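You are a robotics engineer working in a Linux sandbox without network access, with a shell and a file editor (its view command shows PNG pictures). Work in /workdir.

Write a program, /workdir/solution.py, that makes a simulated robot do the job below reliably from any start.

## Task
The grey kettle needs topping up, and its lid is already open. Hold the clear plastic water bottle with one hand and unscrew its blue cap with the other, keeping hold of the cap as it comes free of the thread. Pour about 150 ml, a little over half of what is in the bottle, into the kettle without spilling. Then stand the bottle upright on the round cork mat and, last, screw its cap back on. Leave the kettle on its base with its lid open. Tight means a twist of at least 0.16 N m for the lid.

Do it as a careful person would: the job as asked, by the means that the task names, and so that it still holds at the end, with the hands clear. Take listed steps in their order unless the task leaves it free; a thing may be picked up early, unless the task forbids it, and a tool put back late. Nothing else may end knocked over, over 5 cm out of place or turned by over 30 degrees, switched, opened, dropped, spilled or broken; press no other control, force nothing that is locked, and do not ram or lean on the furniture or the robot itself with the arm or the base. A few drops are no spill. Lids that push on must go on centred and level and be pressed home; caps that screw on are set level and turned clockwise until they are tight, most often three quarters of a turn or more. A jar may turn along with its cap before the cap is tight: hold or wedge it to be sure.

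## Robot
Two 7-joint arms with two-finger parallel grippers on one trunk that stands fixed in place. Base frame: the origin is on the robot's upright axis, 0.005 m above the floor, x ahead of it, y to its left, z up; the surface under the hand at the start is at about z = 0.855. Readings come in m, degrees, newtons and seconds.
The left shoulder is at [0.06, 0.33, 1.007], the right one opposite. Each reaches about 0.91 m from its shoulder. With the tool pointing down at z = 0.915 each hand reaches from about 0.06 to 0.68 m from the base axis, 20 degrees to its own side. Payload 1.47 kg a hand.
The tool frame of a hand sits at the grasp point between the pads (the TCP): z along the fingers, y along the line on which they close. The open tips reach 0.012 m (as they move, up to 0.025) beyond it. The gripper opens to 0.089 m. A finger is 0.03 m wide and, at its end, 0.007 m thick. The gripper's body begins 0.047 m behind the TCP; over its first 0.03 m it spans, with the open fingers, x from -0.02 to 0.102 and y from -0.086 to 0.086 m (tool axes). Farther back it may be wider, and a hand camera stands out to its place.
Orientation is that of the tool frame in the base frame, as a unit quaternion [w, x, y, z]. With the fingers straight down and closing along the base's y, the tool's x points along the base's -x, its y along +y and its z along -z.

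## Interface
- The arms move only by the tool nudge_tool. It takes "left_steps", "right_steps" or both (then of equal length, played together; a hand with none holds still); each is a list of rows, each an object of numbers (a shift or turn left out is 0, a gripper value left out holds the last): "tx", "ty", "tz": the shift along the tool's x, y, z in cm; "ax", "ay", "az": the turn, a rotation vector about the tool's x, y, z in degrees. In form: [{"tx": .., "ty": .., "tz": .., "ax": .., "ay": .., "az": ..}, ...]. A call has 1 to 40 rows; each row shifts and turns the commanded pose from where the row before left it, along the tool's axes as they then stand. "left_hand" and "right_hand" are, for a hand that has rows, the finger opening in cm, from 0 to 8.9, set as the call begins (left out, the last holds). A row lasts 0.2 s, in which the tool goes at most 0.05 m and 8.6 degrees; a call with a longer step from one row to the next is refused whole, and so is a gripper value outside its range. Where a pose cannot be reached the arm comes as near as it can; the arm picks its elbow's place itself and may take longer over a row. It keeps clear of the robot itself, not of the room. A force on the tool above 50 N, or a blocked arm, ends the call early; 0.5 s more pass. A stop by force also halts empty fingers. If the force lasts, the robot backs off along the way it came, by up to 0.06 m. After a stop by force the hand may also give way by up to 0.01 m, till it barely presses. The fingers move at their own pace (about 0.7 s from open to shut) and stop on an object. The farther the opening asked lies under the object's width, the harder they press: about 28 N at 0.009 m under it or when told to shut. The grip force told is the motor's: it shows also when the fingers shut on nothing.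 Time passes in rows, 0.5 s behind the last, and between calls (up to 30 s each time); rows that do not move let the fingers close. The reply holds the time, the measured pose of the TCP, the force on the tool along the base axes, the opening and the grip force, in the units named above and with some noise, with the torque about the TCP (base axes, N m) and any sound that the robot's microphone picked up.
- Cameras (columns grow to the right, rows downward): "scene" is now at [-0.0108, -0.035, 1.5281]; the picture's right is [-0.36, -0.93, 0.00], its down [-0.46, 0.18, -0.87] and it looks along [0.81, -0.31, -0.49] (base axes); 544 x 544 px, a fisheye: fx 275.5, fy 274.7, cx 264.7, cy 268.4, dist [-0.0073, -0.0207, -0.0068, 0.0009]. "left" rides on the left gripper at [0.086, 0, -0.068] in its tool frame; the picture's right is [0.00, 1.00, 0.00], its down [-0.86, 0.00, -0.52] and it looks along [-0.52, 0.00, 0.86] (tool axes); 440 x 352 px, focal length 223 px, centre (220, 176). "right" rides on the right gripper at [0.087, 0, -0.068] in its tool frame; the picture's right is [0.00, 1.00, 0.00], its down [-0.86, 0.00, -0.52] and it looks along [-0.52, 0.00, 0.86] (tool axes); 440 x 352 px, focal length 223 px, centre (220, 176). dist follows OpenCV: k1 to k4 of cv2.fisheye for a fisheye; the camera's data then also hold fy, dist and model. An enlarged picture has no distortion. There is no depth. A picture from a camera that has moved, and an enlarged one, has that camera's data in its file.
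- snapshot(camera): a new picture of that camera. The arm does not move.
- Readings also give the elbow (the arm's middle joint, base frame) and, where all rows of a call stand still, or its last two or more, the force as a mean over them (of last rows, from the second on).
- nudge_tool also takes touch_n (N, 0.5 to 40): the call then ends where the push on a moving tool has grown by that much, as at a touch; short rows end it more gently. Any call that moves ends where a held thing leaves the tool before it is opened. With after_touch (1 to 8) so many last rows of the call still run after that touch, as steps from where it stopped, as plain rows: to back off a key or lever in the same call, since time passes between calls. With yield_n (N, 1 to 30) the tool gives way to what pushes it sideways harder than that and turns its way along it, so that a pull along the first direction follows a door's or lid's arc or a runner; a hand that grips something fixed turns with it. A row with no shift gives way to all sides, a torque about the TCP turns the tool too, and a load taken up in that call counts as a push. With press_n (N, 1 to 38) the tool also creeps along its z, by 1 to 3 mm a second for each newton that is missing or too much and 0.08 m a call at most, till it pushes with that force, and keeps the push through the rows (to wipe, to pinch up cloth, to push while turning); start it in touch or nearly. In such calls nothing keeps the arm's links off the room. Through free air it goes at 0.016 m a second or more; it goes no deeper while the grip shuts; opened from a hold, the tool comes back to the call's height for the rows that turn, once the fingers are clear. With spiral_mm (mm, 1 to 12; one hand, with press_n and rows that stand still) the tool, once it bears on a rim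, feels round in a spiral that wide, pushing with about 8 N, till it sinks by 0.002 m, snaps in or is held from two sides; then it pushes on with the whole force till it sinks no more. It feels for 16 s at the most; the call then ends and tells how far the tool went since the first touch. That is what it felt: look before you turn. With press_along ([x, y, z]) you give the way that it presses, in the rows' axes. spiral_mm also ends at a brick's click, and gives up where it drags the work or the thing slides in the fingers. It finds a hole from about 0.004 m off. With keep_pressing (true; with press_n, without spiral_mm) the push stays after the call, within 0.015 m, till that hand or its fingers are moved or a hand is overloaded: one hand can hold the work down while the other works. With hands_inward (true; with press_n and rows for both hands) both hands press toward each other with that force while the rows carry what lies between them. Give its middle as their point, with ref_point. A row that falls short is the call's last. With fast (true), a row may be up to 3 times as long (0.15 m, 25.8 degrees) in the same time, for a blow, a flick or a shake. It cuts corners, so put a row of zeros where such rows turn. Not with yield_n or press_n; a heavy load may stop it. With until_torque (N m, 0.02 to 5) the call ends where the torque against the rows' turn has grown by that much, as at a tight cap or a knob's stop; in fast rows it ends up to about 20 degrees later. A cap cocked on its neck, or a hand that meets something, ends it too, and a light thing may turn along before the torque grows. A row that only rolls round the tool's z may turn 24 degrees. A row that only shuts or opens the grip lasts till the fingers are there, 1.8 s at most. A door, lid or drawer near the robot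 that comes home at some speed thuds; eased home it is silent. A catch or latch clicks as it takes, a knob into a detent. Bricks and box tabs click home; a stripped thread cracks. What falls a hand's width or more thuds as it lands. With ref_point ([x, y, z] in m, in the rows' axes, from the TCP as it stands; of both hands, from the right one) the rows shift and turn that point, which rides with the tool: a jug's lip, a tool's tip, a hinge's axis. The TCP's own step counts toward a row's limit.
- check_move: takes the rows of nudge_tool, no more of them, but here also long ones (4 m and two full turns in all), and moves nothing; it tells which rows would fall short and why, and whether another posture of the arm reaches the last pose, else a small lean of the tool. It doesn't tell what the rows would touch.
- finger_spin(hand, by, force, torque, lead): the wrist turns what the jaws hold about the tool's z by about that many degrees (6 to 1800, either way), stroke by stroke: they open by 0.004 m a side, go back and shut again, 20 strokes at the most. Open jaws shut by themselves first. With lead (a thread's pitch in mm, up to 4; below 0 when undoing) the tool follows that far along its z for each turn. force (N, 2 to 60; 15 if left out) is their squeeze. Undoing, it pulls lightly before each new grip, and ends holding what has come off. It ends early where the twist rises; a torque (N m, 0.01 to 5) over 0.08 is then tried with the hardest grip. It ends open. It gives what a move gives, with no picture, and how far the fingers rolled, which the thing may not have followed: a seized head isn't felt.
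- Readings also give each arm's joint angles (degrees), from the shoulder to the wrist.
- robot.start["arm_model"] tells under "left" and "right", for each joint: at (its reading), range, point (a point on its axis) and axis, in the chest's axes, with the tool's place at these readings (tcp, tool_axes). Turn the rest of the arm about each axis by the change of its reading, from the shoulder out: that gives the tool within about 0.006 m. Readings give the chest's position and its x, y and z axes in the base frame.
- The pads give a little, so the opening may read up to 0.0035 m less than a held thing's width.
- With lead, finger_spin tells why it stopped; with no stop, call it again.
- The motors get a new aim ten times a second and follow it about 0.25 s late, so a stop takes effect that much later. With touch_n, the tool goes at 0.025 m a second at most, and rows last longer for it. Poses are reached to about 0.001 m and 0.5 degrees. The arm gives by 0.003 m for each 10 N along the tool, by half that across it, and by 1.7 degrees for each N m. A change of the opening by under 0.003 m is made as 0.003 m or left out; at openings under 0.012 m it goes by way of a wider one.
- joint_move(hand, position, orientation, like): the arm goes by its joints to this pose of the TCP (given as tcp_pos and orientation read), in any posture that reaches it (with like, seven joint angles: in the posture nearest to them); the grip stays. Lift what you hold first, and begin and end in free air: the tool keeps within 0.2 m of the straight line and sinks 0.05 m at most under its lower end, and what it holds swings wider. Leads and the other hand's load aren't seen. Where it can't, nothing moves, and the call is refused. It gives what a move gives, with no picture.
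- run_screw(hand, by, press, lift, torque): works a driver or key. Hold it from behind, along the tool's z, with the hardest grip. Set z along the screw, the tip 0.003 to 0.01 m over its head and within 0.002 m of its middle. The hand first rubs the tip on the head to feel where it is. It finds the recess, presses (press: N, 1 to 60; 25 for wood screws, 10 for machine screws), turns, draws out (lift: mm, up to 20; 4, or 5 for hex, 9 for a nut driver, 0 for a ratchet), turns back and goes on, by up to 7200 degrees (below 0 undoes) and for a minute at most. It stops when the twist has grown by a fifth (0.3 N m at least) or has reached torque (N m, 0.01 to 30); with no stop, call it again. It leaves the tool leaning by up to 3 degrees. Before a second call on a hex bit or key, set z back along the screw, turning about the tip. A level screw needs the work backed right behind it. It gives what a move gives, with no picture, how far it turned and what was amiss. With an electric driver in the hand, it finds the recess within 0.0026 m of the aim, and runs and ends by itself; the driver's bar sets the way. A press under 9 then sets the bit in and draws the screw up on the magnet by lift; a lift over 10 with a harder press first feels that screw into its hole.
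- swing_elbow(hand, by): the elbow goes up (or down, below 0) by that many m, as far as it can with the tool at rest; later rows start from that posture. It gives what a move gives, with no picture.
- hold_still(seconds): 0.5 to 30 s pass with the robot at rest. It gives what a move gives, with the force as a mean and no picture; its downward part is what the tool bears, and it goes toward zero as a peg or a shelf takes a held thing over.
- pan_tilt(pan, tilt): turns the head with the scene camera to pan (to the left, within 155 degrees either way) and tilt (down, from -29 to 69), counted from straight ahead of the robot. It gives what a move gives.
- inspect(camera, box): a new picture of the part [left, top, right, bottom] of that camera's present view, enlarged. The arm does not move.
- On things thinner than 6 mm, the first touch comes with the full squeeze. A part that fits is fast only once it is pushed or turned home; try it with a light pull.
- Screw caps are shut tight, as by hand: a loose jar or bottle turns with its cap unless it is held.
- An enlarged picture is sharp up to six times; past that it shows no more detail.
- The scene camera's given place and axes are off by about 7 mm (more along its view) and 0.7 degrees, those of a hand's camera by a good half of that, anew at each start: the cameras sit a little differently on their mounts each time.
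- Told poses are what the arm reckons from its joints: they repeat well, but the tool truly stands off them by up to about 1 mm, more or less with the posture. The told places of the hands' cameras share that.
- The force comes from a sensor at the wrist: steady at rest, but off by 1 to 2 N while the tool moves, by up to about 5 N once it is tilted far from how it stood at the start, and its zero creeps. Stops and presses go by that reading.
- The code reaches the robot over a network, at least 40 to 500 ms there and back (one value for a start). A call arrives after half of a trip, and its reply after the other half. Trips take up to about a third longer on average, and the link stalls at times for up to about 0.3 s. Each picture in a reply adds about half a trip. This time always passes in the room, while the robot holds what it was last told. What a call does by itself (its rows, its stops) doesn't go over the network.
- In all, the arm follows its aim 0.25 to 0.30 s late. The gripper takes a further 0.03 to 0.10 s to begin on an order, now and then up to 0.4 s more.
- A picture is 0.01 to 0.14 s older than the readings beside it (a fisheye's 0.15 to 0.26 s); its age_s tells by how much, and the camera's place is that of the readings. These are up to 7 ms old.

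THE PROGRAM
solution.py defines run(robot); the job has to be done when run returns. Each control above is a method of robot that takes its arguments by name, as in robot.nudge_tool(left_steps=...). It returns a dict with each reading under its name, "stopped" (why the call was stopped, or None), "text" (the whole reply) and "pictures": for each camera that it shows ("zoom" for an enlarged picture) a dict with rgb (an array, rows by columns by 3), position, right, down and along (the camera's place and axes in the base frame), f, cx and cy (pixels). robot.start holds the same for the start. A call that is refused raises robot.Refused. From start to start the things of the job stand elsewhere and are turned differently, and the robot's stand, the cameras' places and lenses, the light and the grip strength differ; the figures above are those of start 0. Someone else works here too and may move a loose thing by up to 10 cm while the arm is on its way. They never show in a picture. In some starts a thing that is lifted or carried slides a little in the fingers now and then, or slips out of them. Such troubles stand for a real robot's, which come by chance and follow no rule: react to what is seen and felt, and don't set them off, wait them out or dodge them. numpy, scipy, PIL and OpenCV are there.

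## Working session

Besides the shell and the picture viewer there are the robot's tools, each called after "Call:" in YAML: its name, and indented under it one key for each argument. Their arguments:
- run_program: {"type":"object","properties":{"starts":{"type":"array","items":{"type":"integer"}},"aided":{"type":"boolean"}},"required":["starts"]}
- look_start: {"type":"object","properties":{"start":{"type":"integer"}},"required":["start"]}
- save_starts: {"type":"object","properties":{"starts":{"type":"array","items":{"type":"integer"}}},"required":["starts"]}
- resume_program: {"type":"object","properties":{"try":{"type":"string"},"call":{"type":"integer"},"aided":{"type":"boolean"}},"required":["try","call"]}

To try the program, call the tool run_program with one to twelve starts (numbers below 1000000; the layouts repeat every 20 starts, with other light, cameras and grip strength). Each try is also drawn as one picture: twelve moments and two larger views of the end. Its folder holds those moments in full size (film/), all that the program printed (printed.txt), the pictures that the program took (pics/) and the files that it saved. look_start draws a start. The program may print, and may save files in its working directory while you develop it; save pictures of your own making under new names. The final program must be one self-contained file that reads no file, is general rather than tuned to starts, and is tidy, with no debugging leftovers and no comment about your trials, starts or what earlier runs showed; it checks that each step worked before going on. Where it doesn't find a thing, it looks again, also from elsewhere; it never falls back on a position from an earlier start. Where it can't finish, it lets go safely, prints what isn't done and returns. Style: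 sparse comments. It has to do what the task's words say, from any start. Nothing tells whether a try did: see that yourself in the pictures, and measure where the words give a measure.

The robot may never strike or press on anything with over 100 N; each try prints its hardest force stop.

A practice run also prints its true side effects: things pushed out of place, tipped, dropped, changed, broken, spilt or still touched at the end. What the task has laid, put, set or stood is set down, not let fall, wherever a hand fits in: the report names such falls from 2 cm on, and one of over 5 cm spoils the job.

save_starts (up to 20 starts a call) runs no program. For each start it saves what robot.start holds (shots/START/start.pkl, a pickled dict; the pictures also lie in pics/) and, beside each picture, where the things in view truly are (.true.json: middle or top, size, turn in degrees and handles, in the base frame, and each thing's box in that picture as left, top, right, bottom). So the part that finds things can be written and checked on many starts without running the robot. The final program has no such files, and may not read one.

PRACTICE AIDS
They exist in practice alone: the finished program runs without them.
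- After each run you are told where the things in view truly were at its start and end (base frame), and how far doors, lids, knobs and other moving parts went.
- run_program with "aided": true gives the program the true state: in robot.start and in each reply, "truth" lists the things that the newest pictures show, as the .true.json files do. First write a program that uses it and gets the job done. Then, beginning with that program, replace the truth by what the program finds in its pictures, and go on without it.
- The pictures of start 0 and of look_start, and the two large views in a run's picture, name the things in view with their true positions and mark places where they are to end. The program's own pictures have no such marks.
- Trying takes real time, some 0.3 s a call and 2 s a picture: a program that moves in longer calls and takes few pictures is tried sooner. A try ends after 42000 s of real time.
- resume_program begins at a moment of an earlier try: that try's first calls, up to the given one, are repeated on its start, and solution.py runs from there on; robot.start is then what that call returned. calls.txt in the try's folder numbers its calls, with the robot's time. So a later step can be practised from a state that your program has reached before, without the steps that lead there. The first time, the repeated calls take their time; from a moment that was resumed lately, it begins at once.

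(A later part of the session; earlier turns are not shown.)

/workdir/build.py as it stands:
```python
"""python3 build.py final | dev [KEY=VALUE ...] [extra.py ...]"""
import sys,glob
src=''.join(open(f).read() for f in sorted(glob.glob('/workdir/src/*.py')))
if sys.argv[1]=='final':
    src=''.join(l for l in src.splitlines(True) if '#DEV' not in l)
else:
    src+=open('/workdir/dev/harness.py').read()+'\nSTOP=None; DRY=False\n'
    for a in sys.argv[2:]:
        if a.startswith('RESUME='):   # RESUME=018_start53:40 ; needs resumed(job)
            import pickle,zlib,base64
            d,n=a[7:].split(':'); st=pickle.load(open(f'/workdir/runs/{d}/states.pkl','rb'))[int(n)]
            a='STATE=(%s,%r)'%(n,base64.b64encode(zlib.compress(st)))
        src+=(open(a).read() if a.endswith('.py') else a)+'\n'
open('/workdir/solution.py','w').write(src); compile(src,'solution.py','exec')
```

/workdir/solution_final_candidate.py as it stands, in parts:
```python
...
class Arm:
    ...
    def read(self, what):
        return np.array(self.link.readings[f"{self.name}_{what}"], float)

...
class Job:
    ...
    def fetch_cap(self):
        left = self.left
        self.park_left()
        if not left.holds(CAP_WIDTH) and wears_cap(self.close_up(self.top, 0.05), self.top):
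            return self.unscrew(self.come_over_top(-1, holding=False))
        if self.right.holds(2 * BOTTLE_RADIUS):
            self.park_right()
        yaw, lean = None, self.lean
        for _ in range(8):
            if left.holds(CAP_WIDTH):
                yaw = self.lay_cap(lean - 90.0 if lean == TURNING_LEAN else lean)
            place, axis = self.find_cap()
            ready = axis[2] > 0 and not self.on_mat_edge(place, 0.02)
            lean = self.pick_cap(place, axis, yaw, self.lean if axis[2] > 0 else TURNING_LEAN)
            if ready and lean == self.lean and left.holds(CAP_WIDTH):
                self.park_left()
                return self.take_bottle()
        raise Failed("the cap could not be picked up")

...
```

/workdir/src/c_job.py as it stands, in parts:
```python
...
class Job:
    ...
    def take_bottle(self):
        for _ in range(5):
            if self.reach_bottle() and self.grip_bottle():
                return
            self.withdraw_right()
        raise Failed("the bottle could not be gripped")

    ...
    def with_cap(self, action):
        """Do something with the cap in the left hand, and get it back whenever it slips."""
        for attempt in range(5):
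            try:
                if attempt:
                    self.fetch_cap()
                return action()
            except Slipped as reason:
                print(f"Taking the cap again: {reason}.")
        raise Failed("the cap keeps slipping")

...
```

View /tmp/v.png

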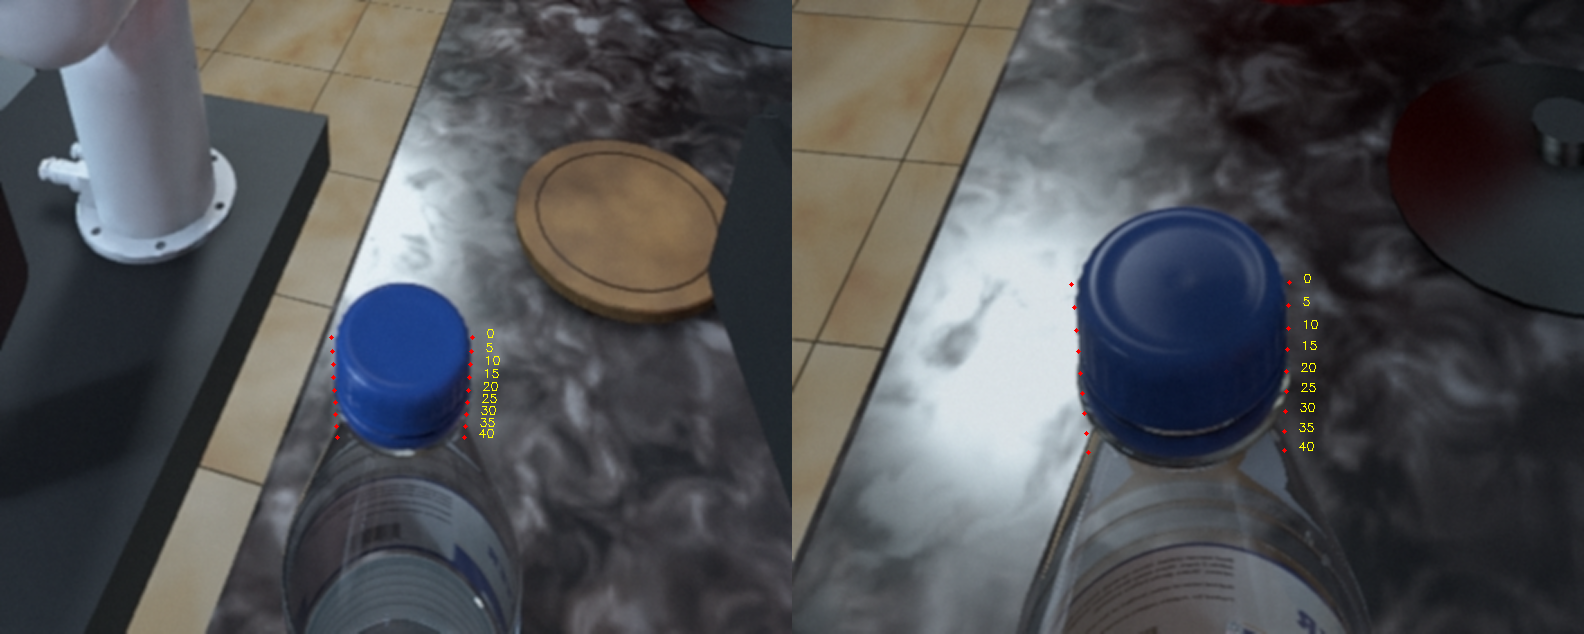

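```bash
cd /workdir && python3 - <<'E'
p='src/c_job.py'; s=open(p).read()
a='''        for attempt in range(5):
            try:
                if attempt:'''
assert s.count(a)==1
s=s.replace(a,a.replace('range(5)','range(8)'))
open(p,'w').write(s)
E
python3 build.py final && diff solution_final_candidate.py solution.py; awk 'length>120' solution.py; grep -n "note(\|DRY\|DEV\|truth\|open(" solution.py; python3 -m pyflakes solution.py 2>&1 | head; python3 -c "import solution"; OMP_NUM_THREADS=1 python3 dev/p2.py | awk '{print $1,$(NF-1)}' | tr '\n' ' '
```

```text
15a16
> LEFT_LIMIT = 0.67           # of the free part of the counter
20a22
> DRUM_PROFILE = [(0.015, -0.0065), (0.016, -0.0055), (0.016, 0.0055), (0.015, 0.0065)]
123c125
<     return 0.18 < p[0] < 0.85 and -0.5 < p[1] < 0.62
---
>     return 0.18 < p[0] < 0.85 and -0.5 < p[1] < LEFT_LIMIT - 0.05
199c201
< def fit_patch(pic, mask, shape, guess, least, normals=OUTWARD):
---
> def fit_patch(pic, mask, shape, guess, least, normals):
229,232c231,243
<     mask, drum = blue_mask(pic), [(0.0156, -0.006), (0.0156, 0.006)]
<     centre, score, axis = max(((*fit_patch(pic, mask, lathe(drum, axis), guess + 0.01 * UP, 250), axis)
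<                                for axis in (UP, *heading(np.arange(0.0, 180.0, 10.0)))), key=lambda f: f[1])
<     if score < 0.55:
---
>     mm = 0.001 * pixels_per_metre(pic, guess)
> 
>     def fit(patch, axis):
>         extent = ((patch + 0.5) @ OUTWARD.T).max(0)
>         middle = 0.5 * (CAP_HEIGHT if axis[2] else CAP_WIDTH) * UP
>         centre = on_plane(pic, 2 * extent @ OUTWARD / len(OUTWARD), guess + middle)
>         excess = (extent - (project(pic, centre + lathe(DRUM_PROFILE, axis)) @ OUTWARD.T).max(0)) / mm
>         return np.hypot(excess.std(), 0.3 * excess.mean()), centre - middle, axis
> 
>     hulls = [cv2.convexHull(patch)[:, 0] for patch in blobs(blue_mask(pic), 250 * mm * mm)[:8]]
>     fits = [fit(hull, axis) for hull in hulls for axis in (UP, *heading(np.arange(0.0, 180.0, 5.0)))]
>     misfit, place, axis = min(fits, key=lambda f: f[0], default=(np.inf, None, None))
>     if misfit > 1.5:
234,235d244
<     middle = 0.5 * (CAP_HEIGHT if axis[2] else CAP_WIDTH) * UP
<     place = on_plane(pic, project(pic, centre), guess + middle) - middle
581a591
> LEFT_POSTURE, RIGHT_POSTURE = [-10, -20, 0, 85, 0, 115, 0], [-20, -20, 0, 85, 0, 115, -140]
662,663c672,673
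<         self.left.swing_to(LEFT_REST, [-10, -20, 0, 85, 0, 115, 0])
<         self.right.swing_to(RIGHT_REST, [-20, -20, 0, 85, 0, 115, -140])
---
>         self.left.swing_to(LEFT_REST, LEFT_POSTURE)
>         self.right.swing_to(RIGHT_REST, RIGHT_POSTURE)
694c704,709
<         return gap_to(self.posts() + [(self.top, 0.03), (self.top - 0.06 * UP, BOTTLE_RADIUS + 0.012)], points)
---
>         bottle = [(self.top, 0.03), (self.top - 0.06 * UP, BOTTLE_RADIUS + 0.012)]
>         return np.minimum(LEFT_LIMIT - points[:, 1], gap_to(self.posts() + bottle, points))
> 
>     def free_spots(self):
>         spots = np.array([[x, y, self.counter] for x in (0.4, 0.5) for y in np.arange(-0.07, 0.44, 0.1)])
>         return spots[gap_to(self.posts() + [(self.mat, MAT_RADIUS)], spots) > 0.08]
714a730
>         self.right.swing_to(RIGHT_REST, RIGHT_POSTURE)
853,856c869,872
<     def plan_standing(self):
<         inward = heading(bearing(self.right.shoulder - self.mat))
<         goals = [(self.holding(self.mat + offset * inward, yaw), cost + 15 * offset)
<                  for offset in (0.0, 0.01, 0.02) for yaw, cost in self.grip_yaws(self.mat)]
---
>     def plan_standing(self, places):
>         """Of (place, cost) options, the safest pose with the bottle over one of them."""
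>         goals = [(self.holding(place, yaw), cost + extra)
>                  for place, cost in places for yaw, extra in self.grip_yaws(place)]
858a875,878
>     def plan_for_mat(self):
>         inward = heading(bearing(self.right.shoulder - self.mat))
>         return self.plan_standing([(self.mat + offset * inward, 15 * offset) for offset in (0.0, 0.01, 0.02)])
> 
861c881,890
<         self.carry(self.mat_moved, self.plan_standing)
---
>         self.carry(self.mat_moved, self.plan_for_mat)
>         self.set_down()
> 
>     def make_room(self, place):
>         """Stand the bottle well away from a place."""
>         spots = [(spot, 4 * max(0.0, 0.3 - flat_distance(spot, place)) + flat_distance(spot, self.top) / 2)
>                  for spot in self.free_spots()]
>         self.park_left()
>         self.take_bottle()
>         self.carry(lambda _: False, lambda: self.plan_standing(spots))
862a892
>         self.park_right()
1056a1087,1088
>         if flat_distance(self.top, self.mat) > MAT_RADIUS:
>             self.stand_on_mat()
1103c1135
<         for attempt in range(5):
---
>         for attempt in range(8):
1120c1152
<         for _ in range(8):
---
>         for attempt in range(9):
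1123a1156,1158
>             if attempt == 0 and flat_distance(place, self.top) < 0.16:
>                 self.make_room(place)
>                 continue
1134a1170
>         self.left.swing_to(self.left.aim, LEFT_POSTURE)
1143,1144c1179,1182
<         reach = np.clip(flat_distance(rough, left.shoulder), 0.3, 0.52) * heading(bearing(rough - left.shoulder))
<         hover = at_height(left.shoulder + reach, self.top[2] + 0.05)
---
>         outward = bearing(rough - left.shoulder)
>         farthest = 0.44 if outward > 0 else 0.52        # a water heater hangs on the left
>         reach = np.clip(flat_distance(rough, left.shoulder), 0.3, farthest)
>         hover = at_height(left.shoulder + reach * heading(outward), self.top[2] + 0.05)
1192c1230,1231
<             return way + route(way[-1], *leaning), 0.3 * flat_distance(spot, left.aim.p), (way, leaning[0], yaw)
---
>             cost = 0.3 * flat_distance(spot, left.aim.p) + 0.4 * (spot is self.mat)
>             return way + route(way[-1], *leaning), cost, (way, leaning[0], yaw)
1194,1196c1233,1234
<         spots = [np.array([x, y, self.counter]) for x in (0.42, 0.5) for y in np.arange(0.03, 0.44, 0.1)]
<         way, leaning, yaw = left.best([option(spot, twist) for spot in spots for twist in (-90, -50, 50, 90)
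<                                        if flat_distance(spot, self.mat) > MAT_RADIUS + 0.08], self.room_beside_bottle)
---
>         way, leaning, yaw = left.best([option(spot, twist) for spot in (*self.free_spots(), self.mat)
>                                        for twist in (-90, -50, 50, 90)], self.room_beside_bottle)
python3.13: No module named pyflakes
0 ok 1 ok 2 ok 3 ok 4 ok 5 ok 6 ok 7 ok 8 ok 10 ok 11 ok 12 ok 13 ok 14 ok 15 ok 16 ok 17 ok 18 ok 19 ok 
```

Call:
run_program:
  starts: [29,49,200,201,203,205,206,208,211,214,216,218]

```text
start 29: the program ran to its end; ended at 30 s after 27 calls; force stops 0; side effects: none; picture: runs/030_start29/film.png
truly, at the start (base frame, m): large water bottle middle [0.515, 0.038, 0.889], turned -126.0 degrees; kettle middle [0.627, -0.161, 0.97], turned -85.0 degrees; cork trivet middle [0.516, 0.181, 0.862], turned 105.0 degrees; kettle lid middle [0.63, -0.182, 1.128], turned to 81.9 degrees (shut 0.0, open 82.0)
truly, at the end (base frame, m): large water bottle middle [0.515, 0.038, 0.889], turned -126.0 degrees; kettle middle [0.627, -0.161, 0.97], turned -85.0 degrees; cork trivet middle [0.516, 0.181, 0.862], turned 105.0 degrees; kettle lid middle [0.63, -0.182, 1.128], turned to 81.9 degrees (shut 0.0, open 82.0); water heater gas cock middle [0.746, 0.636, 1.201], turned to -0.0 degrees (shut 0.0, open 90.0)
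truly, parts that move: kettle lid turns from 0 (shut) to 82 (open) degrees: 81.9 at the start, 81.9 to 81.9 on the way, 81.9 at the end; water heater igniter button slides from 0 (shut) to 2 (open) mm: -0 at the start, -0 to -0 on the way, -0 at the end; water heater knob turns from 0 (shut) to 170 (open) degrees: 0 at the start, 0 to 0 on the way, 0 at the end; water heater gas cock turns from 0 (shut) to 90 (open) degrees: -0 at the start, -0 to -0 on the way, -0 at the end
Stopped: the bottle was not found. Not done: take hold of the bottle, unscrew the cap, pour the water, stand the bottle on the mat, screw the cap back on.

start 49: the simulator could not run this start; take another

start 200: the program ran to its end; ended at 141 s after 107 calls; force stops 0; side effects: none; picture: runs/030_start200/film.png
truly, at the start (base frame, m): large water bottle middle [0.549, -0.025, 0.98], turned -75.0 degrees; kettle middle [0.565, -0.309, 0.969], turned -93.0 degrees; cork trivet middle [0.407, 0.201, 0.861], turned -28.0 degrees; lid middle [0.549, -0.025, 1.102], turned -75.0 degrees; kettle lid middle [0.565, -0.331, 1.127], turned to 82.0 degrees (shut 0.0, open 82.0)
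truly, at the end (base frame, m): large water bottle middle [0.402, 0.206, 0.992], turned -42.0 degrees; kettle middle [0.565, -0.309, 0.969], turned -93.0 degrees; cork trivet middle [0.407, 0.201, 0.861], turned -28.0 degrees; lid middle [0.402, 0.206, 1.114], turned -28.0 degrees; water heater igniter button middle [0.685, 0.531, 1.375], slid to -0.0 (shut 0.0, open 0.002); plastic beaker middle [0.655, 0.07, 0.915], turned -93.0 degrees; water heater knob middle [0.684, 0.626, 1.375], turned to 0.0 degrees (shut 0.0, open 170.0); flower pot middle [0.435, 0.749, 1.021], turned -93.0 degrees; water heater pilot gas button middle [0.694, 0.686, 1.375], slid to -0.0 (shut 0.0, open 0.002)
truly, parts that move: kettle lid turns from 0 (shut) to 82 (open) degrees: 82 at the start, 82 to 82 on the way, 82 at the end; water heater igniter button slides from 0 (shut) to 2 (open) mm: -0 at the start, -0 to -0 on the way, -0 at the end; water heater knob turns from 0 (shut) to 170 (open) degrees: 0 at the start, 0 to 0 on the way, 0 at the end; kettle switch turns from 0 (shut) to 14 (open) degrees: 0 at the start, 0 to 0 on the way, 0 at the end; water heater pilot gas button slides from 0 (shut) to 2 (open) mm: -0 at the start, -0 to -0 on the way, -0 at the end; cooker gas cock turns from 0 (shut) to 90 (open) degrees: 90 at the start, 90 to 90 on the way, 90 at the end; kitchen top drawer slides from 0 (shut) to 384 (open) mm: 0 at the start, 0 to 0 on the way, 0 at the end; water heater gas cock turns from 0 (shut) to 90 (open) degrees: -0 at the start, -0 to -0 on the way, -0 at the end
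Poured about 149 ml.

start 201: the program ran to its end; ended at 156 s after 113 calls; force stops 0; side effects: none; picture: runs/030_start201/film.png
truly, at the start (base frame, m): large water bottle middle [0.399, -0.023, 0.979], turned 122.0 degrees; kettle middle [0.647, -0.266, 0.968], turned -89.0 degrees; cork trivet middle [0.666, 0.273, 0.86], turned 9.0 degrees; lid middle [0.399, -0.023, 1.101], turned 122.0 degrees; kettle lid middle [0.648, -0.288, 1.127], turned to 82.0 degrees (shut 0.0, open 82.0)
truly, at the end (base frame, m): large water bottle middle [0.672, 0.275, 0.991], turned 113.0 degrees; kettle middle [0.647, -0.266, 0.968], turned -89.0 degrees; cork trivet middle [0.666, 0.273, 0.86], turned 9.0 degrees; lid middle [0.672, 0.275, 1.113], turned -174.0 degrees; seedling crate middle [0.848, 0.39, 1.03], turned -89.0 degrees; water heater gas cock middle [0.831, 0.519, 1.199], turned to -0.0 degrees (shut 0.0, open 90.0); plastic beaker middle [0.862, 0.071, 0.914], turned -89.0 degrees; water heater igniter button middle [0.708, 0.581, 1.374], slid to -0.0 (shut 0.0, open 0.002); seedling crate middle [0.848, 0.39, 0.913], turned -89.0 degrees; water heater knob middle [0.7, 0.676, 1.374], turned to 0.0 degrees (shut 0.0, open 170.0); flower pot middle [0.443, 0.78, 1.02], turned -89.0 degrees
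truly, parts that move: kettle lid turns from 0 (shut) to 82 (open) degrees: 82 at the start, 81.9 to 82 on the way, 81.9 at the end; water heater igniter button slides from 0 (shut) to 2 (open) mm: -0 at the start, -0 to -0 on the way, -0 at the end; water heater knob turns from 0 (shut) to 170 (open) degrees: 0 at the start, 0 to 0 on the way, 0 at the end; kettle switch turns from 0 (shut) to 14 (open) degrees: 0 at the start, 0 to 0 on the way, 0 at the end; kitchen top drawer slides from 0 (shut) to 384 (open) mm: 0 at the start, 0 to 0 on the way, 0 at the end; water heater gas cock turns from 0 (shut) to 90 (open) degrees: -0 at the start, -0 to -0 on the way, -0 at the end; cooker gas cock turns from 0 (shut) to 90 (open) degrees: 90 at the start, 90 to 90 on the way, 90 at the end; kitchen third drawer slides from 0 (shut) to 384 (open) mm: 0 at the start, 0 to 0 on the way, 0 at the end
Poured about 150 ml.

start 203: the program ran to its end; ended at 152 s after 110 calls; force stops 0; side effects: none; picture: runs/030_start203/film.png
truly, at the start (base frame, m): large water bottle middle [0.602, 0.124, 0.977], turned 127.0 degrees; kettle middle [0.56, -0.269, 0.966], turned -96.0 degrees; cork trivet middle [0.541, 0.344, 0.858], turned 161.0 degrees; kettle lid middle [0.559, -0.291, 1.125], turned to 82.0 degrees (shut 0.0, open 82.0); lid middle [0.602, 0.124, 1.099], turned 127.0 degrees
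truly, at the end (base frame, m): large water bottle middle [0.539, 0.348, 0.989], turned 143.0 degrees; kettle middle [0.56, -0.269, 0.966], turned -96.0 degrees; cork trivet middle [0.541, 0.344, 0.858], turned 161.0 degrees; lid middle [0.539, 0.348, 1.112], turned -170.0 degrees; water heater gas cock middle [0.835, 0.488, 1.197], turned to -0.0 degrees (shut 0.0, open 90.0); seedling crate middle [0.837, 0.359, 1.028], turned -96.0 degrees; water heater igniter button middle [0.72, 0.564, 1.372], slid to -0.0 (shut 0.0, open 0.002); pot lid middle [0.589, 0.581, 0.87], turned -96.0 degrees; seedling crate middle [0.837, 0.359, 0.911], turned -96.0 degrees; water heater knob middle [0.723, 0.659, 1.372], turned to 0.0 degrees (shut 0.0, open 170.0); plastic beaker middle [0.823, 0.128, 0.912], turned -96.0 degrees
truly, parts that move: kettle lid turns from 0 (shut) to 82 (open) degrees: 82 at the start, 81.9 to 82 on the way, 81.9 at the end; water heater igniter button slides from 0 (shut) to 2 (open) mm: -0 at the start, -0 to -0 on the way, -0 at the end; water heater knob turns from 0 (shut) to 170 (open) degrees: 0 at the start, 0 to 0 on the way, 0 at the end; kettle switch turns from 0 (shut) to 14 (open) degrees: 0 at the start, 0 to 0 on the way, 0 at the end; water heater gas cock turns from 0 (shut) to 90 (open) degrees: -0 at the start, -0 to -0 on the way, -0 at the end; cooker gas cock turns from 0 (shut) to 90 (open) degrees: 90 at the start, 90 to 90 on the way, 90 at the end; kitchen top drawer slides from 0 (shut) to 384 (open) mm: 0 at the start, 0 to 0 on the way, 0 at the end
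Poured about 153 ml.

start 205: the program ran to its end; ended at 145 s after 96 calls; force stops 0; side effects: none; picture: runs/030_start205/film.png
truly, at the start (base frame, m): large water bottle middle [0.504, 0.04, 0.992], turned -34.0 degrees; kettle middle [0.614, -0.165, 0.981], turned -85.0 degrees; cork trivet middle [0.548, 0.232, 0.873], turned 83.0 degrees; lid middle [0.504, 0.04, 1.114], turned -34.0 degrees; kettle lid middle [0.617, -0.187, 1.139], turned to 82.0 degrees (shut 0.0, open 82.0)
truly, at the end (base frame, m): large water bottle middle [0.548, 0.234, 1.004], turned -21.0 degrees; kettle middle [0.614, -0.165, 0.981], turned -85.0 degrees; cork trivet middle [0.549, 0.232, 0.873], turned 83.0 degrees; lid middle [0.548, 0.234, 1.126], turned -48.0 degrees; plastic beaker middle [0.728, 0.23, 0.927], turned -85.0 degrees; kettle lid middle [0.617, -0.186, 1.139], turned to 81.9 degrees (shut 0.0, open 82.0); kettle base cord middle [0.759, 0.055, 0.873]; seedling crate middle [0.765, 0.505, 1.042], turned -85.0 degrees; water heater gas cock middle [0.737, 0.632, 1.212], turned to -0.0 degrees (shut 0.0, open 90.0); left curtain middle [0.741, -0.085, 1.485], its own corners [[0.685, 0.346, 1.04], [0.767, -0.523, 1.035], [0.786, -0.524, 1.938], [0.703, 0.336, 1.937]], 5% lying open
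truly, parts that move: kettle lid turns from 0 (shut) to 82 (open) degrees: 82 at the start, 81.9 to 82 on the way, 81.9 at the end; water heater gas cock turns from 0 (shut) to 90 (open) degrees: -0 at the start, -0 to -0 on the way, -0 at the end; kettle switch turns from 0 (shut) to 14 (open) degrees: 0 at the start, 0 to 0 on the way, 0 at the end; kitchen top drawer slides from 0 (shut) to 384 (open) mm: 0 at the start, 0 to 0 on the way, 0 at the end; cooker gas cock turns from 0 (shut) to 90 (open) degrees: 90 at the start, 90 to 90 on the way, 90 at the end; kitchen third drawer slides from 0 (shut) to 384 (open) mm: 0 at the start, 0 to 0 on the way, 0 at the end; water heater knob turns from 0 (shut) to 170 (open) degrees: 0 at the start, 0 to 0 on the way, 0 at the end
Poured about 149 ml.

start 206: the program ran to its end; ended at 147 s after 99 calls; force stops 0; side effects: none; picture: runs/030_start206/film.png
truly, at the start (base frame, m): large water bottle middle [0.576, 0.298, 0.978], turned 15.0 degrees; kettle middle [0.659, -0.181, 0.967], turned -90.0 degrees; cork trivet middle [0.395, 0.088, 0.859], turned 30.0 degrees; lid middle [0.576, 0.298, 1.1], turned 15.0 degrees; kettle lid middle [0.659, -0.202, 1.125], turned to 82.0 degrees (shut 0.0, open 82.0)
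truly, at the end (base frame, m): large water bottle middle [0.389, 0.095, 0.99], turned 11.0 degrees; kettle middle [0.659, -0.181, 0.967], turned -90.0 degrees; cork trivet middle [0.395, 0.088, 0.859], turned 30.0 degrees; lid middle [0.389, 0.095, 1.112], turned -49.0 degrees; kettle lid middle [0.659, -0.202, 1.125], turned to 82.0 degrees (shut 0.0, open 82.0); kettle switch middle [0.562, -0.205, 0.891], turned to 0.0 degrees (shut 0.0, open 14.0); water heater igniter button middle [0.724, 0.665, 1.373], slid to -0.0 (shut 0.0, open 0.002)
truly, parts that move: kettle lid turns from 0 (shut) to 82 (open) degrees: 82 at the start, 82 to 82 on the way, 82 at the end; water heater igniter button slides from 0 (shut) to 2 (open) mm: -0 at the start, -0 to -0 on the way, -0 at the end; water heater gas cock turns from 0 (shut) to 90 (open) degrees: -0 at the start, -0 to -0 on the way, -0 at the end; kettle switch turns from 0 (shut) to 14 (open) degrees: 0 at the start, 0 to 0 on the way, 0 at the end; kitchen top drawer slides from 0 (shut) to 384 (open) mm: 0 at the start, 0 to 0 on the way, 0 at the end
Poured about 152 ml.

start 208: the program ran to its end; ended at 284 s after 192 calls; force stops 0; side effects: none; picture: runs/030_start208/film.png
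truly, at the start (base frame, m): large water bottle middle [0.405, 0.035, 0.985], turned -36.0 degrees; kettle middle [0.679, -0.215, 0.974], turned -88.0 degrees; cork trivet middle [0.525, 0.438, 0.866], turned 106.0 degrees; lid middle [0.405, 0.035, 1.107], turned -36.0 degrees; kettle lid middle [0.681, -0.237, 1.133], turned to 82.0 degrees (shut 0.0, open 82.0)
truly, at the end (base frame, m): large water bottle middle [0.524, 0.44, 0.997], turned -24.0 degrees; kettle middle [0.679, -0.215, 0.974], turned -88.0 degrees; cork trivet middle [0.525, 0.438, 0.866], turned 106.0 degrees; lid middle [0.524, 0.44, 1.12], turned -99.0 degrees; water heater igniter button middle [0.715, 0.632, 1.38], slid to -0.0 (shut 0.0, open 0.002); water heater gas cock middle [0.84, 0.574, 1.205], turned to -0.0 degrees (shut 0.0, open 90.0); seedling crate middle [0.861, 0.447, 1.036], turned -88.0 degrees; pot lid middle [0.583, 0.63, 0.878], turned -88.0 degrees
truly, parts that move: kettle lid turns from 0 (shut) to 82 (open) degrees: 82 at the start, 82 to 82 on the way, 82 at the end; water heater igniter button slides from 0 (shut) to 2 (open) mm: -0 at the start, -0 to -0 on the way, -0 at the end; kettle switch turns from 0 (shut) to 14 (open) degrees: 0 at the start, 0 to 0 on the way, 0 at the end; kitchen top drawer slides from 0 (shut) to 384 (open) mm: 0 at the start, 0 to 0 on the way, 0 at the end; pan cupboard right door turns from 0 (shut) to 100 (open) degrees: 0 at the start, 0 to 0 on the way, 0 at the end; water heater gas cock turns from 0 (shut) to 90 (open) degrees: -0 at the start, -0 to -0 on the way, -0 at the end; cooker gas cock turns from 0 (shut) to 90 (open) degrees: 90 at the start, 90 to 90 on the way, 90 at the end
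Taking the cap again: the left hand lost what it held.
Poured about 153 ml.

start 211: the program ran to its end; ended at 177 s after 102 calls; force stops 0; side effects: none; picture: runs/030_start211/film.png
truly, at the start (base frame, m): large water bottle middle [0.567, 0.033, 0.976], turned -129.0 degrees; kettle middle [0.625, -0.224, 0.965], turned -85.0 degrees; cork trivet middle [0.426, 0.278, 0.857], turned -40.0 degrees; lid middle [0.567, 0.033, 1.098], turned -129.0 degrees; kettle lid middle [0.628, -0.246, 1.123], turned to 82.0 degrees (shut 0.0, open 82.0)
truly, at the end (base frame, m): large water bottle middle [0.428, 0.283, 0.988], turned -100.0 degrees; kettle middle [0.625, -0.224, 0.965], turned -85.0 degrees; cork trivet middle [0.426, 0.279, 0.857], turned -40.0 degrees; lid middle [0.428, 0.283, 1.11], turned -73.0 degrees; water heater igniter button middle [0.624, 0.625, 1.371], slid to -0.0 (shut 0.0, open 0.002); plastic beaker middle [0.691, 0.167, 0.911], turned -85.0 degrees; water heater gas cock middle [0.751, 0.572, 1.196], turned to -0.0 degrees (shut 0.0, open 90.0); seedling crate middle [0.778, 0.445, 1.026], turned -85.0 degrees
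truly, parts that move: kettle lid turns from 0 (shut) to 82 (open) degrees: 82 at the start, 82 to 82 on the way, 82 at the end; water heater igniter button slides from 0 (shut) to 2 (open) mm: -0 at the start, -0 to -0 on the way, -0 at the end; water heater knob turns from 0 (shut) to 170 (open) degrees: 0 at the start, 0 to 0 on the way, 0 at the end; water heater gas cock turns from 0 (shut) to 90 (open) degrees: -0 at the start, -0 to -0 on the way, -0 at the end; kettle switch turns from 0 (shut) to 14 (open) degrees: 0 at the start, 0 to 0 on the way, 0 at the end; kitchen top drawer slides from 0 (shut) to 384 (open) mm: 0 at the start, 0 to 0 on the way, 0 at the end; cooker gas cock turns from 0 (shut) to 90 (open) degrees: 90 at the start, 90 to 90 on the way, 90 at the end
Poured about 148 ml.

start 214: the program ran to its end; ended at 165 s after 107 calls; force stops 0; side effects: none; picture: runs/030_start214/film.png
truly, at the start (base frame, m): large water bottle middle [0.437, -0.111, 0.988], turned 139.0 degrees; kettle middle [0.588, -0.254, 0.977], turned -96.0 degrees; cork trivet middle [0.604, 0.198, 0.869], turned 15.0 degrees; lid middle [0.437, -0.111, 1.11], turned 139.0 degrees; kettle lid middle [0.586, -0.275, 1.135], turned to 82.0 degrees (shut 0.0, open 82.0)
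truly, at the end (base frame, m): large water bottle middle [0.603, 0.196, 1.0], turned 153.0 degrees; kettle middle [0.588, -0.254, 0.977], turned -96.0 degrees; cork trivet middle [0.604, 0.198, 0.869], turned 14.0 degrees; lid middle [0.603, 0.196, 1.122], turned -152.0 degrees; plastic beaker middle [0.84, 0.053, 0.923], turned -96.0 degrees; seedling crate middle [0.862, 0.375, 1.038], turned -96.0 degrees; water heater igniter button middle [0.744, 0.58, 1.383], slid to -0.0 (shut 0.0, open 0.002); kettle lid middle [0.586, -0.275, 1.135], turned to 82.0 degrees (shut 0.0, open 82.0); kettle base cord middle [0.771, -0.065, 0.869]
truly, parts that move: kettle lid turns from 0 (shut) to 82 (open) degrees: 82 at the start, 82 to 82 on the way, 82 at the end; water heater igniter button slides from 0 (shut) to 2 (open) mm: -0 at the start, -0 to -0 on the way, -0 at the end; kettle switch turns from 0 (shut) to 14 (open) degrees: 0 at the start, 0 to 0 on the way, 0 at the end; kitchen top drawer slides from 0 (shut) to 384 (open) mm: 0 at the start, 0 to 0 on the way, 0 at the end; kitchen third drawer slides from 0 (shut) to 384 (open) mm: 0 at the start, 0 to 0 on the way, 0 at the end; cooker gas cock turns from 0 (shut) to 90 (open) degrees: 90 at the start, 90 to 90 on the way, 90 at the end
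Poured about 152 ml.

start 216: the program ran to its end; ended at 159 s after 101 calls; force stops 0; side effects: none; picture: runs/030_start216/film.png
truly, at the start (base frame, m): large water bottle middle [0.292, 0.071, 0.985], turned 109.0 degrees; kettle middle [0.597, -0.206, 0.974], turned -87.0 degrees; cork trivet middle [0.473, 0.243, 0.866], turned 161.0 degrees; lid middle [0.292, 0.071, 1.107], turned 109.0 degrees; kettle lid middle [0.598, -0.228, 1.132], turned to 82.0 degrees (shut 0.0, open 82.0)
truly, at the end (base frame, m): large water bottle middle [0.475, 0.242, 0.997], turned 104.0 degrees; kettle middle [0.597, -0.206, 0.974], turned -87.0 degrees; cork trivet middle [0.473, 0.243, 0.866], turned 161.0 degrees; lid middle [0.475, 0.242, 1.119], turned 109.0 degrees; plastic beaker middle [0.671, 0.183, 0.92], turned -87.0 degrees; water heater gas cock middle [0.743, 0.586, 1.205], turned to -0.0 degrees (shut 0.0, open 90.0); seedling crate middle [0.767, 0.459, 1.035], turned -87.0 degrees; kettle lid middle [0.598, -0.228, 1.132], turned to 82.0 degrees (shut 0.0, open 82.0)
truly, parts that move: kettle lid turns from 0 (shut) to 82 (open) degrees: 82 at the start, 82 to 82 on the way, 82 at the end; water heater gas cock turns from 0 (shut) to 90 (open) degrees: -0 at the start, -0 to -0 on the way, -0 at the end; kettle switch turns from 0 (shut) to 14 (open) degrees: 0 at the start, 0 to 0 on the way, 0 at the end; kitchen top drawer slides from 0 (shut) to 384 (open) mm: 0 at the start, 0 to 0 on the way, 0 at the end; cooker gas cock turns from 0 (shut) to 90 (open) degrees: 90 at the start, 90 to 90 on the way, 90 at the end; kitchen third drawer slides from 0 (shut) to 384 (open) mm: 0 at the start, 0 to 0 on the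 way, 0 at the end
Poured about 151 ml.

start 218: the program ran to its end; ended at 144 s after 107 calls; force stops 0; side effects: none; picture: runs/030_start218/film.png
truly, at the start (base frame, m): large water bottle middle [0.34, -0.112, 0.982], turned -145.0 degrees; kettle middle [0.543, -0.306, 0.971], turned -96.0 degrees; cork trivet middle [0.545, 0.145, 0.863], turned 105.0 degrees; lid middle [0.34, -0.112, 1.104], turned -145.0 degrees; kettle lid middle [0.542, -0.328, 1.129], turned to 82.0 degrees (shut 0.0, open 82.0); left curtain middle [0.683, -0.252, 1.476], its own corners [[0.709, 0.182, 1.03], [0.626, -0.686, 1.025], [0.643, -0.691, 1.928], [0.726, 0.169, 1.927]], 5% lying open; kettle switch middle [0.445, -0.32, 0.895], turned to 0.0 degrees (shut 0.0, open 14.0)
truly, at the end (base frame, m): large water bottle middle [0.551, 0.146, 0.994], turned -155.0 degrees; kettle middle [0.543, -0.306, 0.971], turned -96.0 degrees; cork trivet middle [0.545, 0.145, 0.863], turned 104.0 degrees; lid middle [0.551, 0.146, 1.116], turned -143.0 degrees; plastic beaker middle [0.719, 0.062, 0.917], turned -96.0 degrees; water heater igniter button middle [0.701, 0.528, 1.377], slid to -0.0 (shut 0.0, open 0.002); water heater knob middle [0.704, 0.623, 1.377], turned to 0.0 degrees (shut 0.0, open 170.0); seedling crate middle [0.818, 0.323, 1.033], turned -96.0 degrees; flower pot middle [0.46, 0.756, 1.023], turned -96.0 degrees; kettle base cord middle [0.727, -0.117, 0.863]; water heater pilot gas button middle [0.716, 0.682, 1.377], slid to -0.0 (shut 0.0, open 0.002)
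truly, parts that move: kettle lid turns from 0 (shut) to 82 (open) degrees: 82 at the start, 81.9 to 82 on the way, 81.9 at the end; kettle switch turns from 0 (shut) to 14 (open) degrees: 0 at the start, 0 to 0 on the way, 0 at the end; water heater igniter button slides from 0 (shut) to 2 (open) mm: -0 at the start, -0 to -0 on the way, -0 at the end; water heater knob turns from 0 (shut) to 170 (open) degrees: 0 at the start, 0 to 0 on the way, 0 at the end; water heater pilot gas button slides from 0 (shut) to 2 (open) mm: -0 at the start, -0 to -0 on the way, -0 at the end; kitchen top drawer slides from 0 (shut) to 384 (open) mm: 0 at the start, 0 to 0 on the way, 0 at the end; kitchen third drawer slides from 0 (shut) to 384 (open) mm: 0 at the start, 0 to 0 on the way, 0 at the end; water heater gas cock turns from 0 (shut) to 90 (open) degrees: -0 at the start, -0 to -0 on the way, -0 at the end
Poured about 149 ml.
```

```bash
cd /workdir && ls runs | tail -15 && ls runs/030_start29 runs/030_start29/pics && cat runs/030_start29/printed.txt && wc -l solution.py
```

```text
029_start167
029_start168
029_start183
029_start184
030_start200
030_start201
030_start203
030_start205
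030_start206
030_start208
030_start211
030_start214
030_start216
030_start218
030_start29
runs/030_start29:
calls.txt
film
film.png
pics
printed.txt
solution.py

runs/030_start29/pics:
000_left.json
000_left.png
000_right.json
000_right.png
000_scene.json
000_scene.png
005_scene.json
005_scene.png
006_zoom.json
006_zoom.png
007_scene.json
007_scene.png
008_scene.json
008_scene.png
009_zoom.json
009_zoom.png
010_zoom.json
010_zoom.png
012_scene.json
012_scene.png
013_zoom.json
013_zoom.png
014_zoom.json
014_zoom.png
016_scene.json
016_scene.png
017_zoom.json
017_zoom.png
018_zoom.json
018_zoom.png
020_scene.json
020_scene.png
021_zoom.json
021_zoom.png
022_zoom.json
022_zoom.png
024_left.json
024_left.png
025_zoom.json
025_zoom.png
026_zoom.json
026_zoom.png
029_left.json
029_left.png
Stopped: the bottle was not found. Not done: take hold of the bottle, unscrew the cap, pour the water, stand the bottle on the mat, screw the cap back on.
1281 solution.py
```

View /workdir/runs/030_start29/film.png

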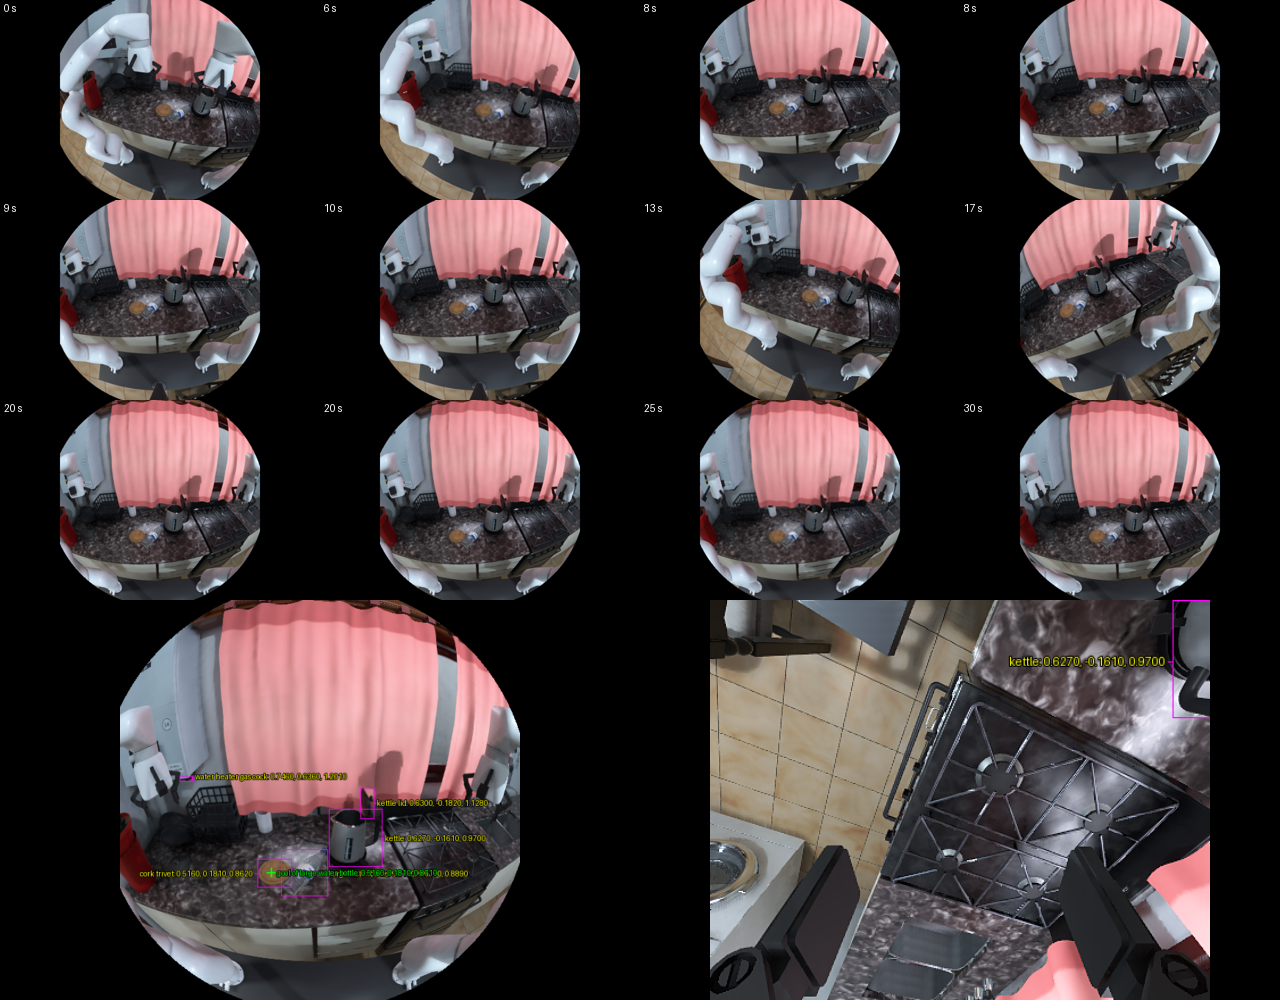

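```bash
cd /workdir && python3 - <<'E'
from PIL import Image
a=Image.open('runs/030_start29/pics/007_scene.png').crop((170,200,370,360)).resize((800,640),Image.LANCZOS)
b=Image.open('runs/030_start29/pics/000_left.png').resize((800,640))
im=Image.new('RGB',(1600,640));im.paste(a,(0,0));im.paste(b,(800,0));im.save('/tmp/s29.png')
E
cat runs/030_start29/calls.txt | cut -c1-160 | head -40
```

```text
1 3.7 s joint_move
2 5.9 s joint_move
3 7.5 s pan_tilt
4 7.8 s snapshot
5 8.6 s inspect
6 9.2 s snapshot
7 9.9 s snapshot
8 10.4 s inspect
9 10.9 s inspect
10 12.8 s pan_tilt
11 13.1 s snapshot
12 13.6 s inspect
13 14.1 s inspect
14 16.2 s pan_tilt
15 16.6 s snapshot
16 17.1 s inspect
17 17.6 s inspect
18 19.4 s pan_tilt
19 19.8 s snapshot
20 20.3 s inspect
21 20.8 s inspect
22 23.9 s nudge_tool
23 24.2 s snapshot
24 24.8 s inspect
25 25.3 s inspect
26 29.7 s nudge_tool
27 30.0 s snapshot
```

View /tmp/s29.png

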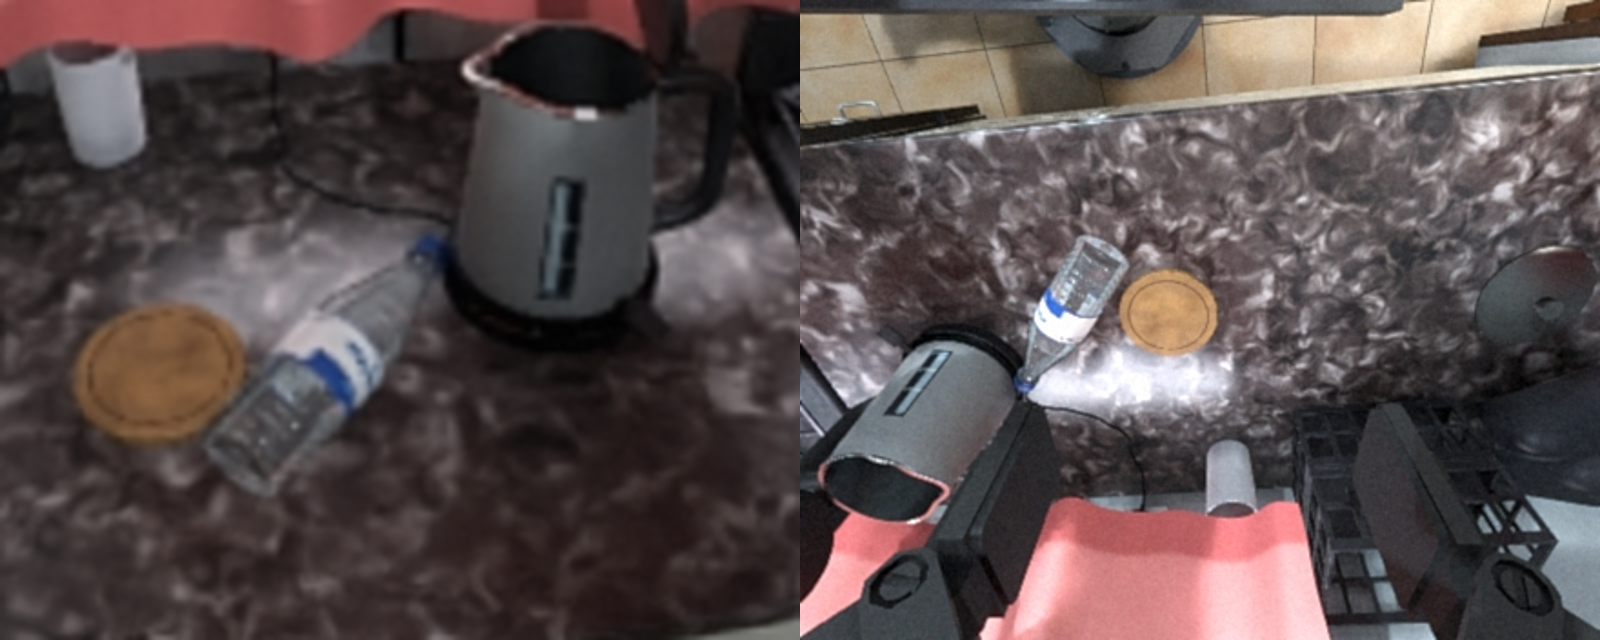

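Call:
save_starts:
  starts: [29,69,89,109,129,149,169,189,209,229]

```text
shots/29: start.pkl, pics/000_scene.true.json, pics/000_right.true.json, pics/000_left.true.json
shots/69: start.pkl, pics/000_scene.true.json, pics/000_right.true.json, pics/000_left.true.json
shots/89: start.pkl, pics/000_scene.true.json, pics/000_right.true.json, pics/000_left.true.json
shots/109: start.pkl, pics/000_scene.true.json, pics/000_right.true.json, pics/000_left.true.json
shots/129: start.pkl, pics/000_scene.true.json, pics/000_right.true.json, pics/000_left.true.json
shots/149: start.pkl, pics/000_scene.true.json, pics/000_right.true.json, pics/000_left.true.json
shots/169: start.pkl, pics/000_scene.true.json, pics/000_right.true.json, pics/000_left.true.json
shots/189: start.pkl, pics/000_scene.true.json, pics/000_right.true.json, pics/000_left.true.json
shots/209: start.pkl, pics/000_scene.true.json, pics/000_right.true.json, pics/000_left.true.json
start 229: the simulator could not run this start; take another
```

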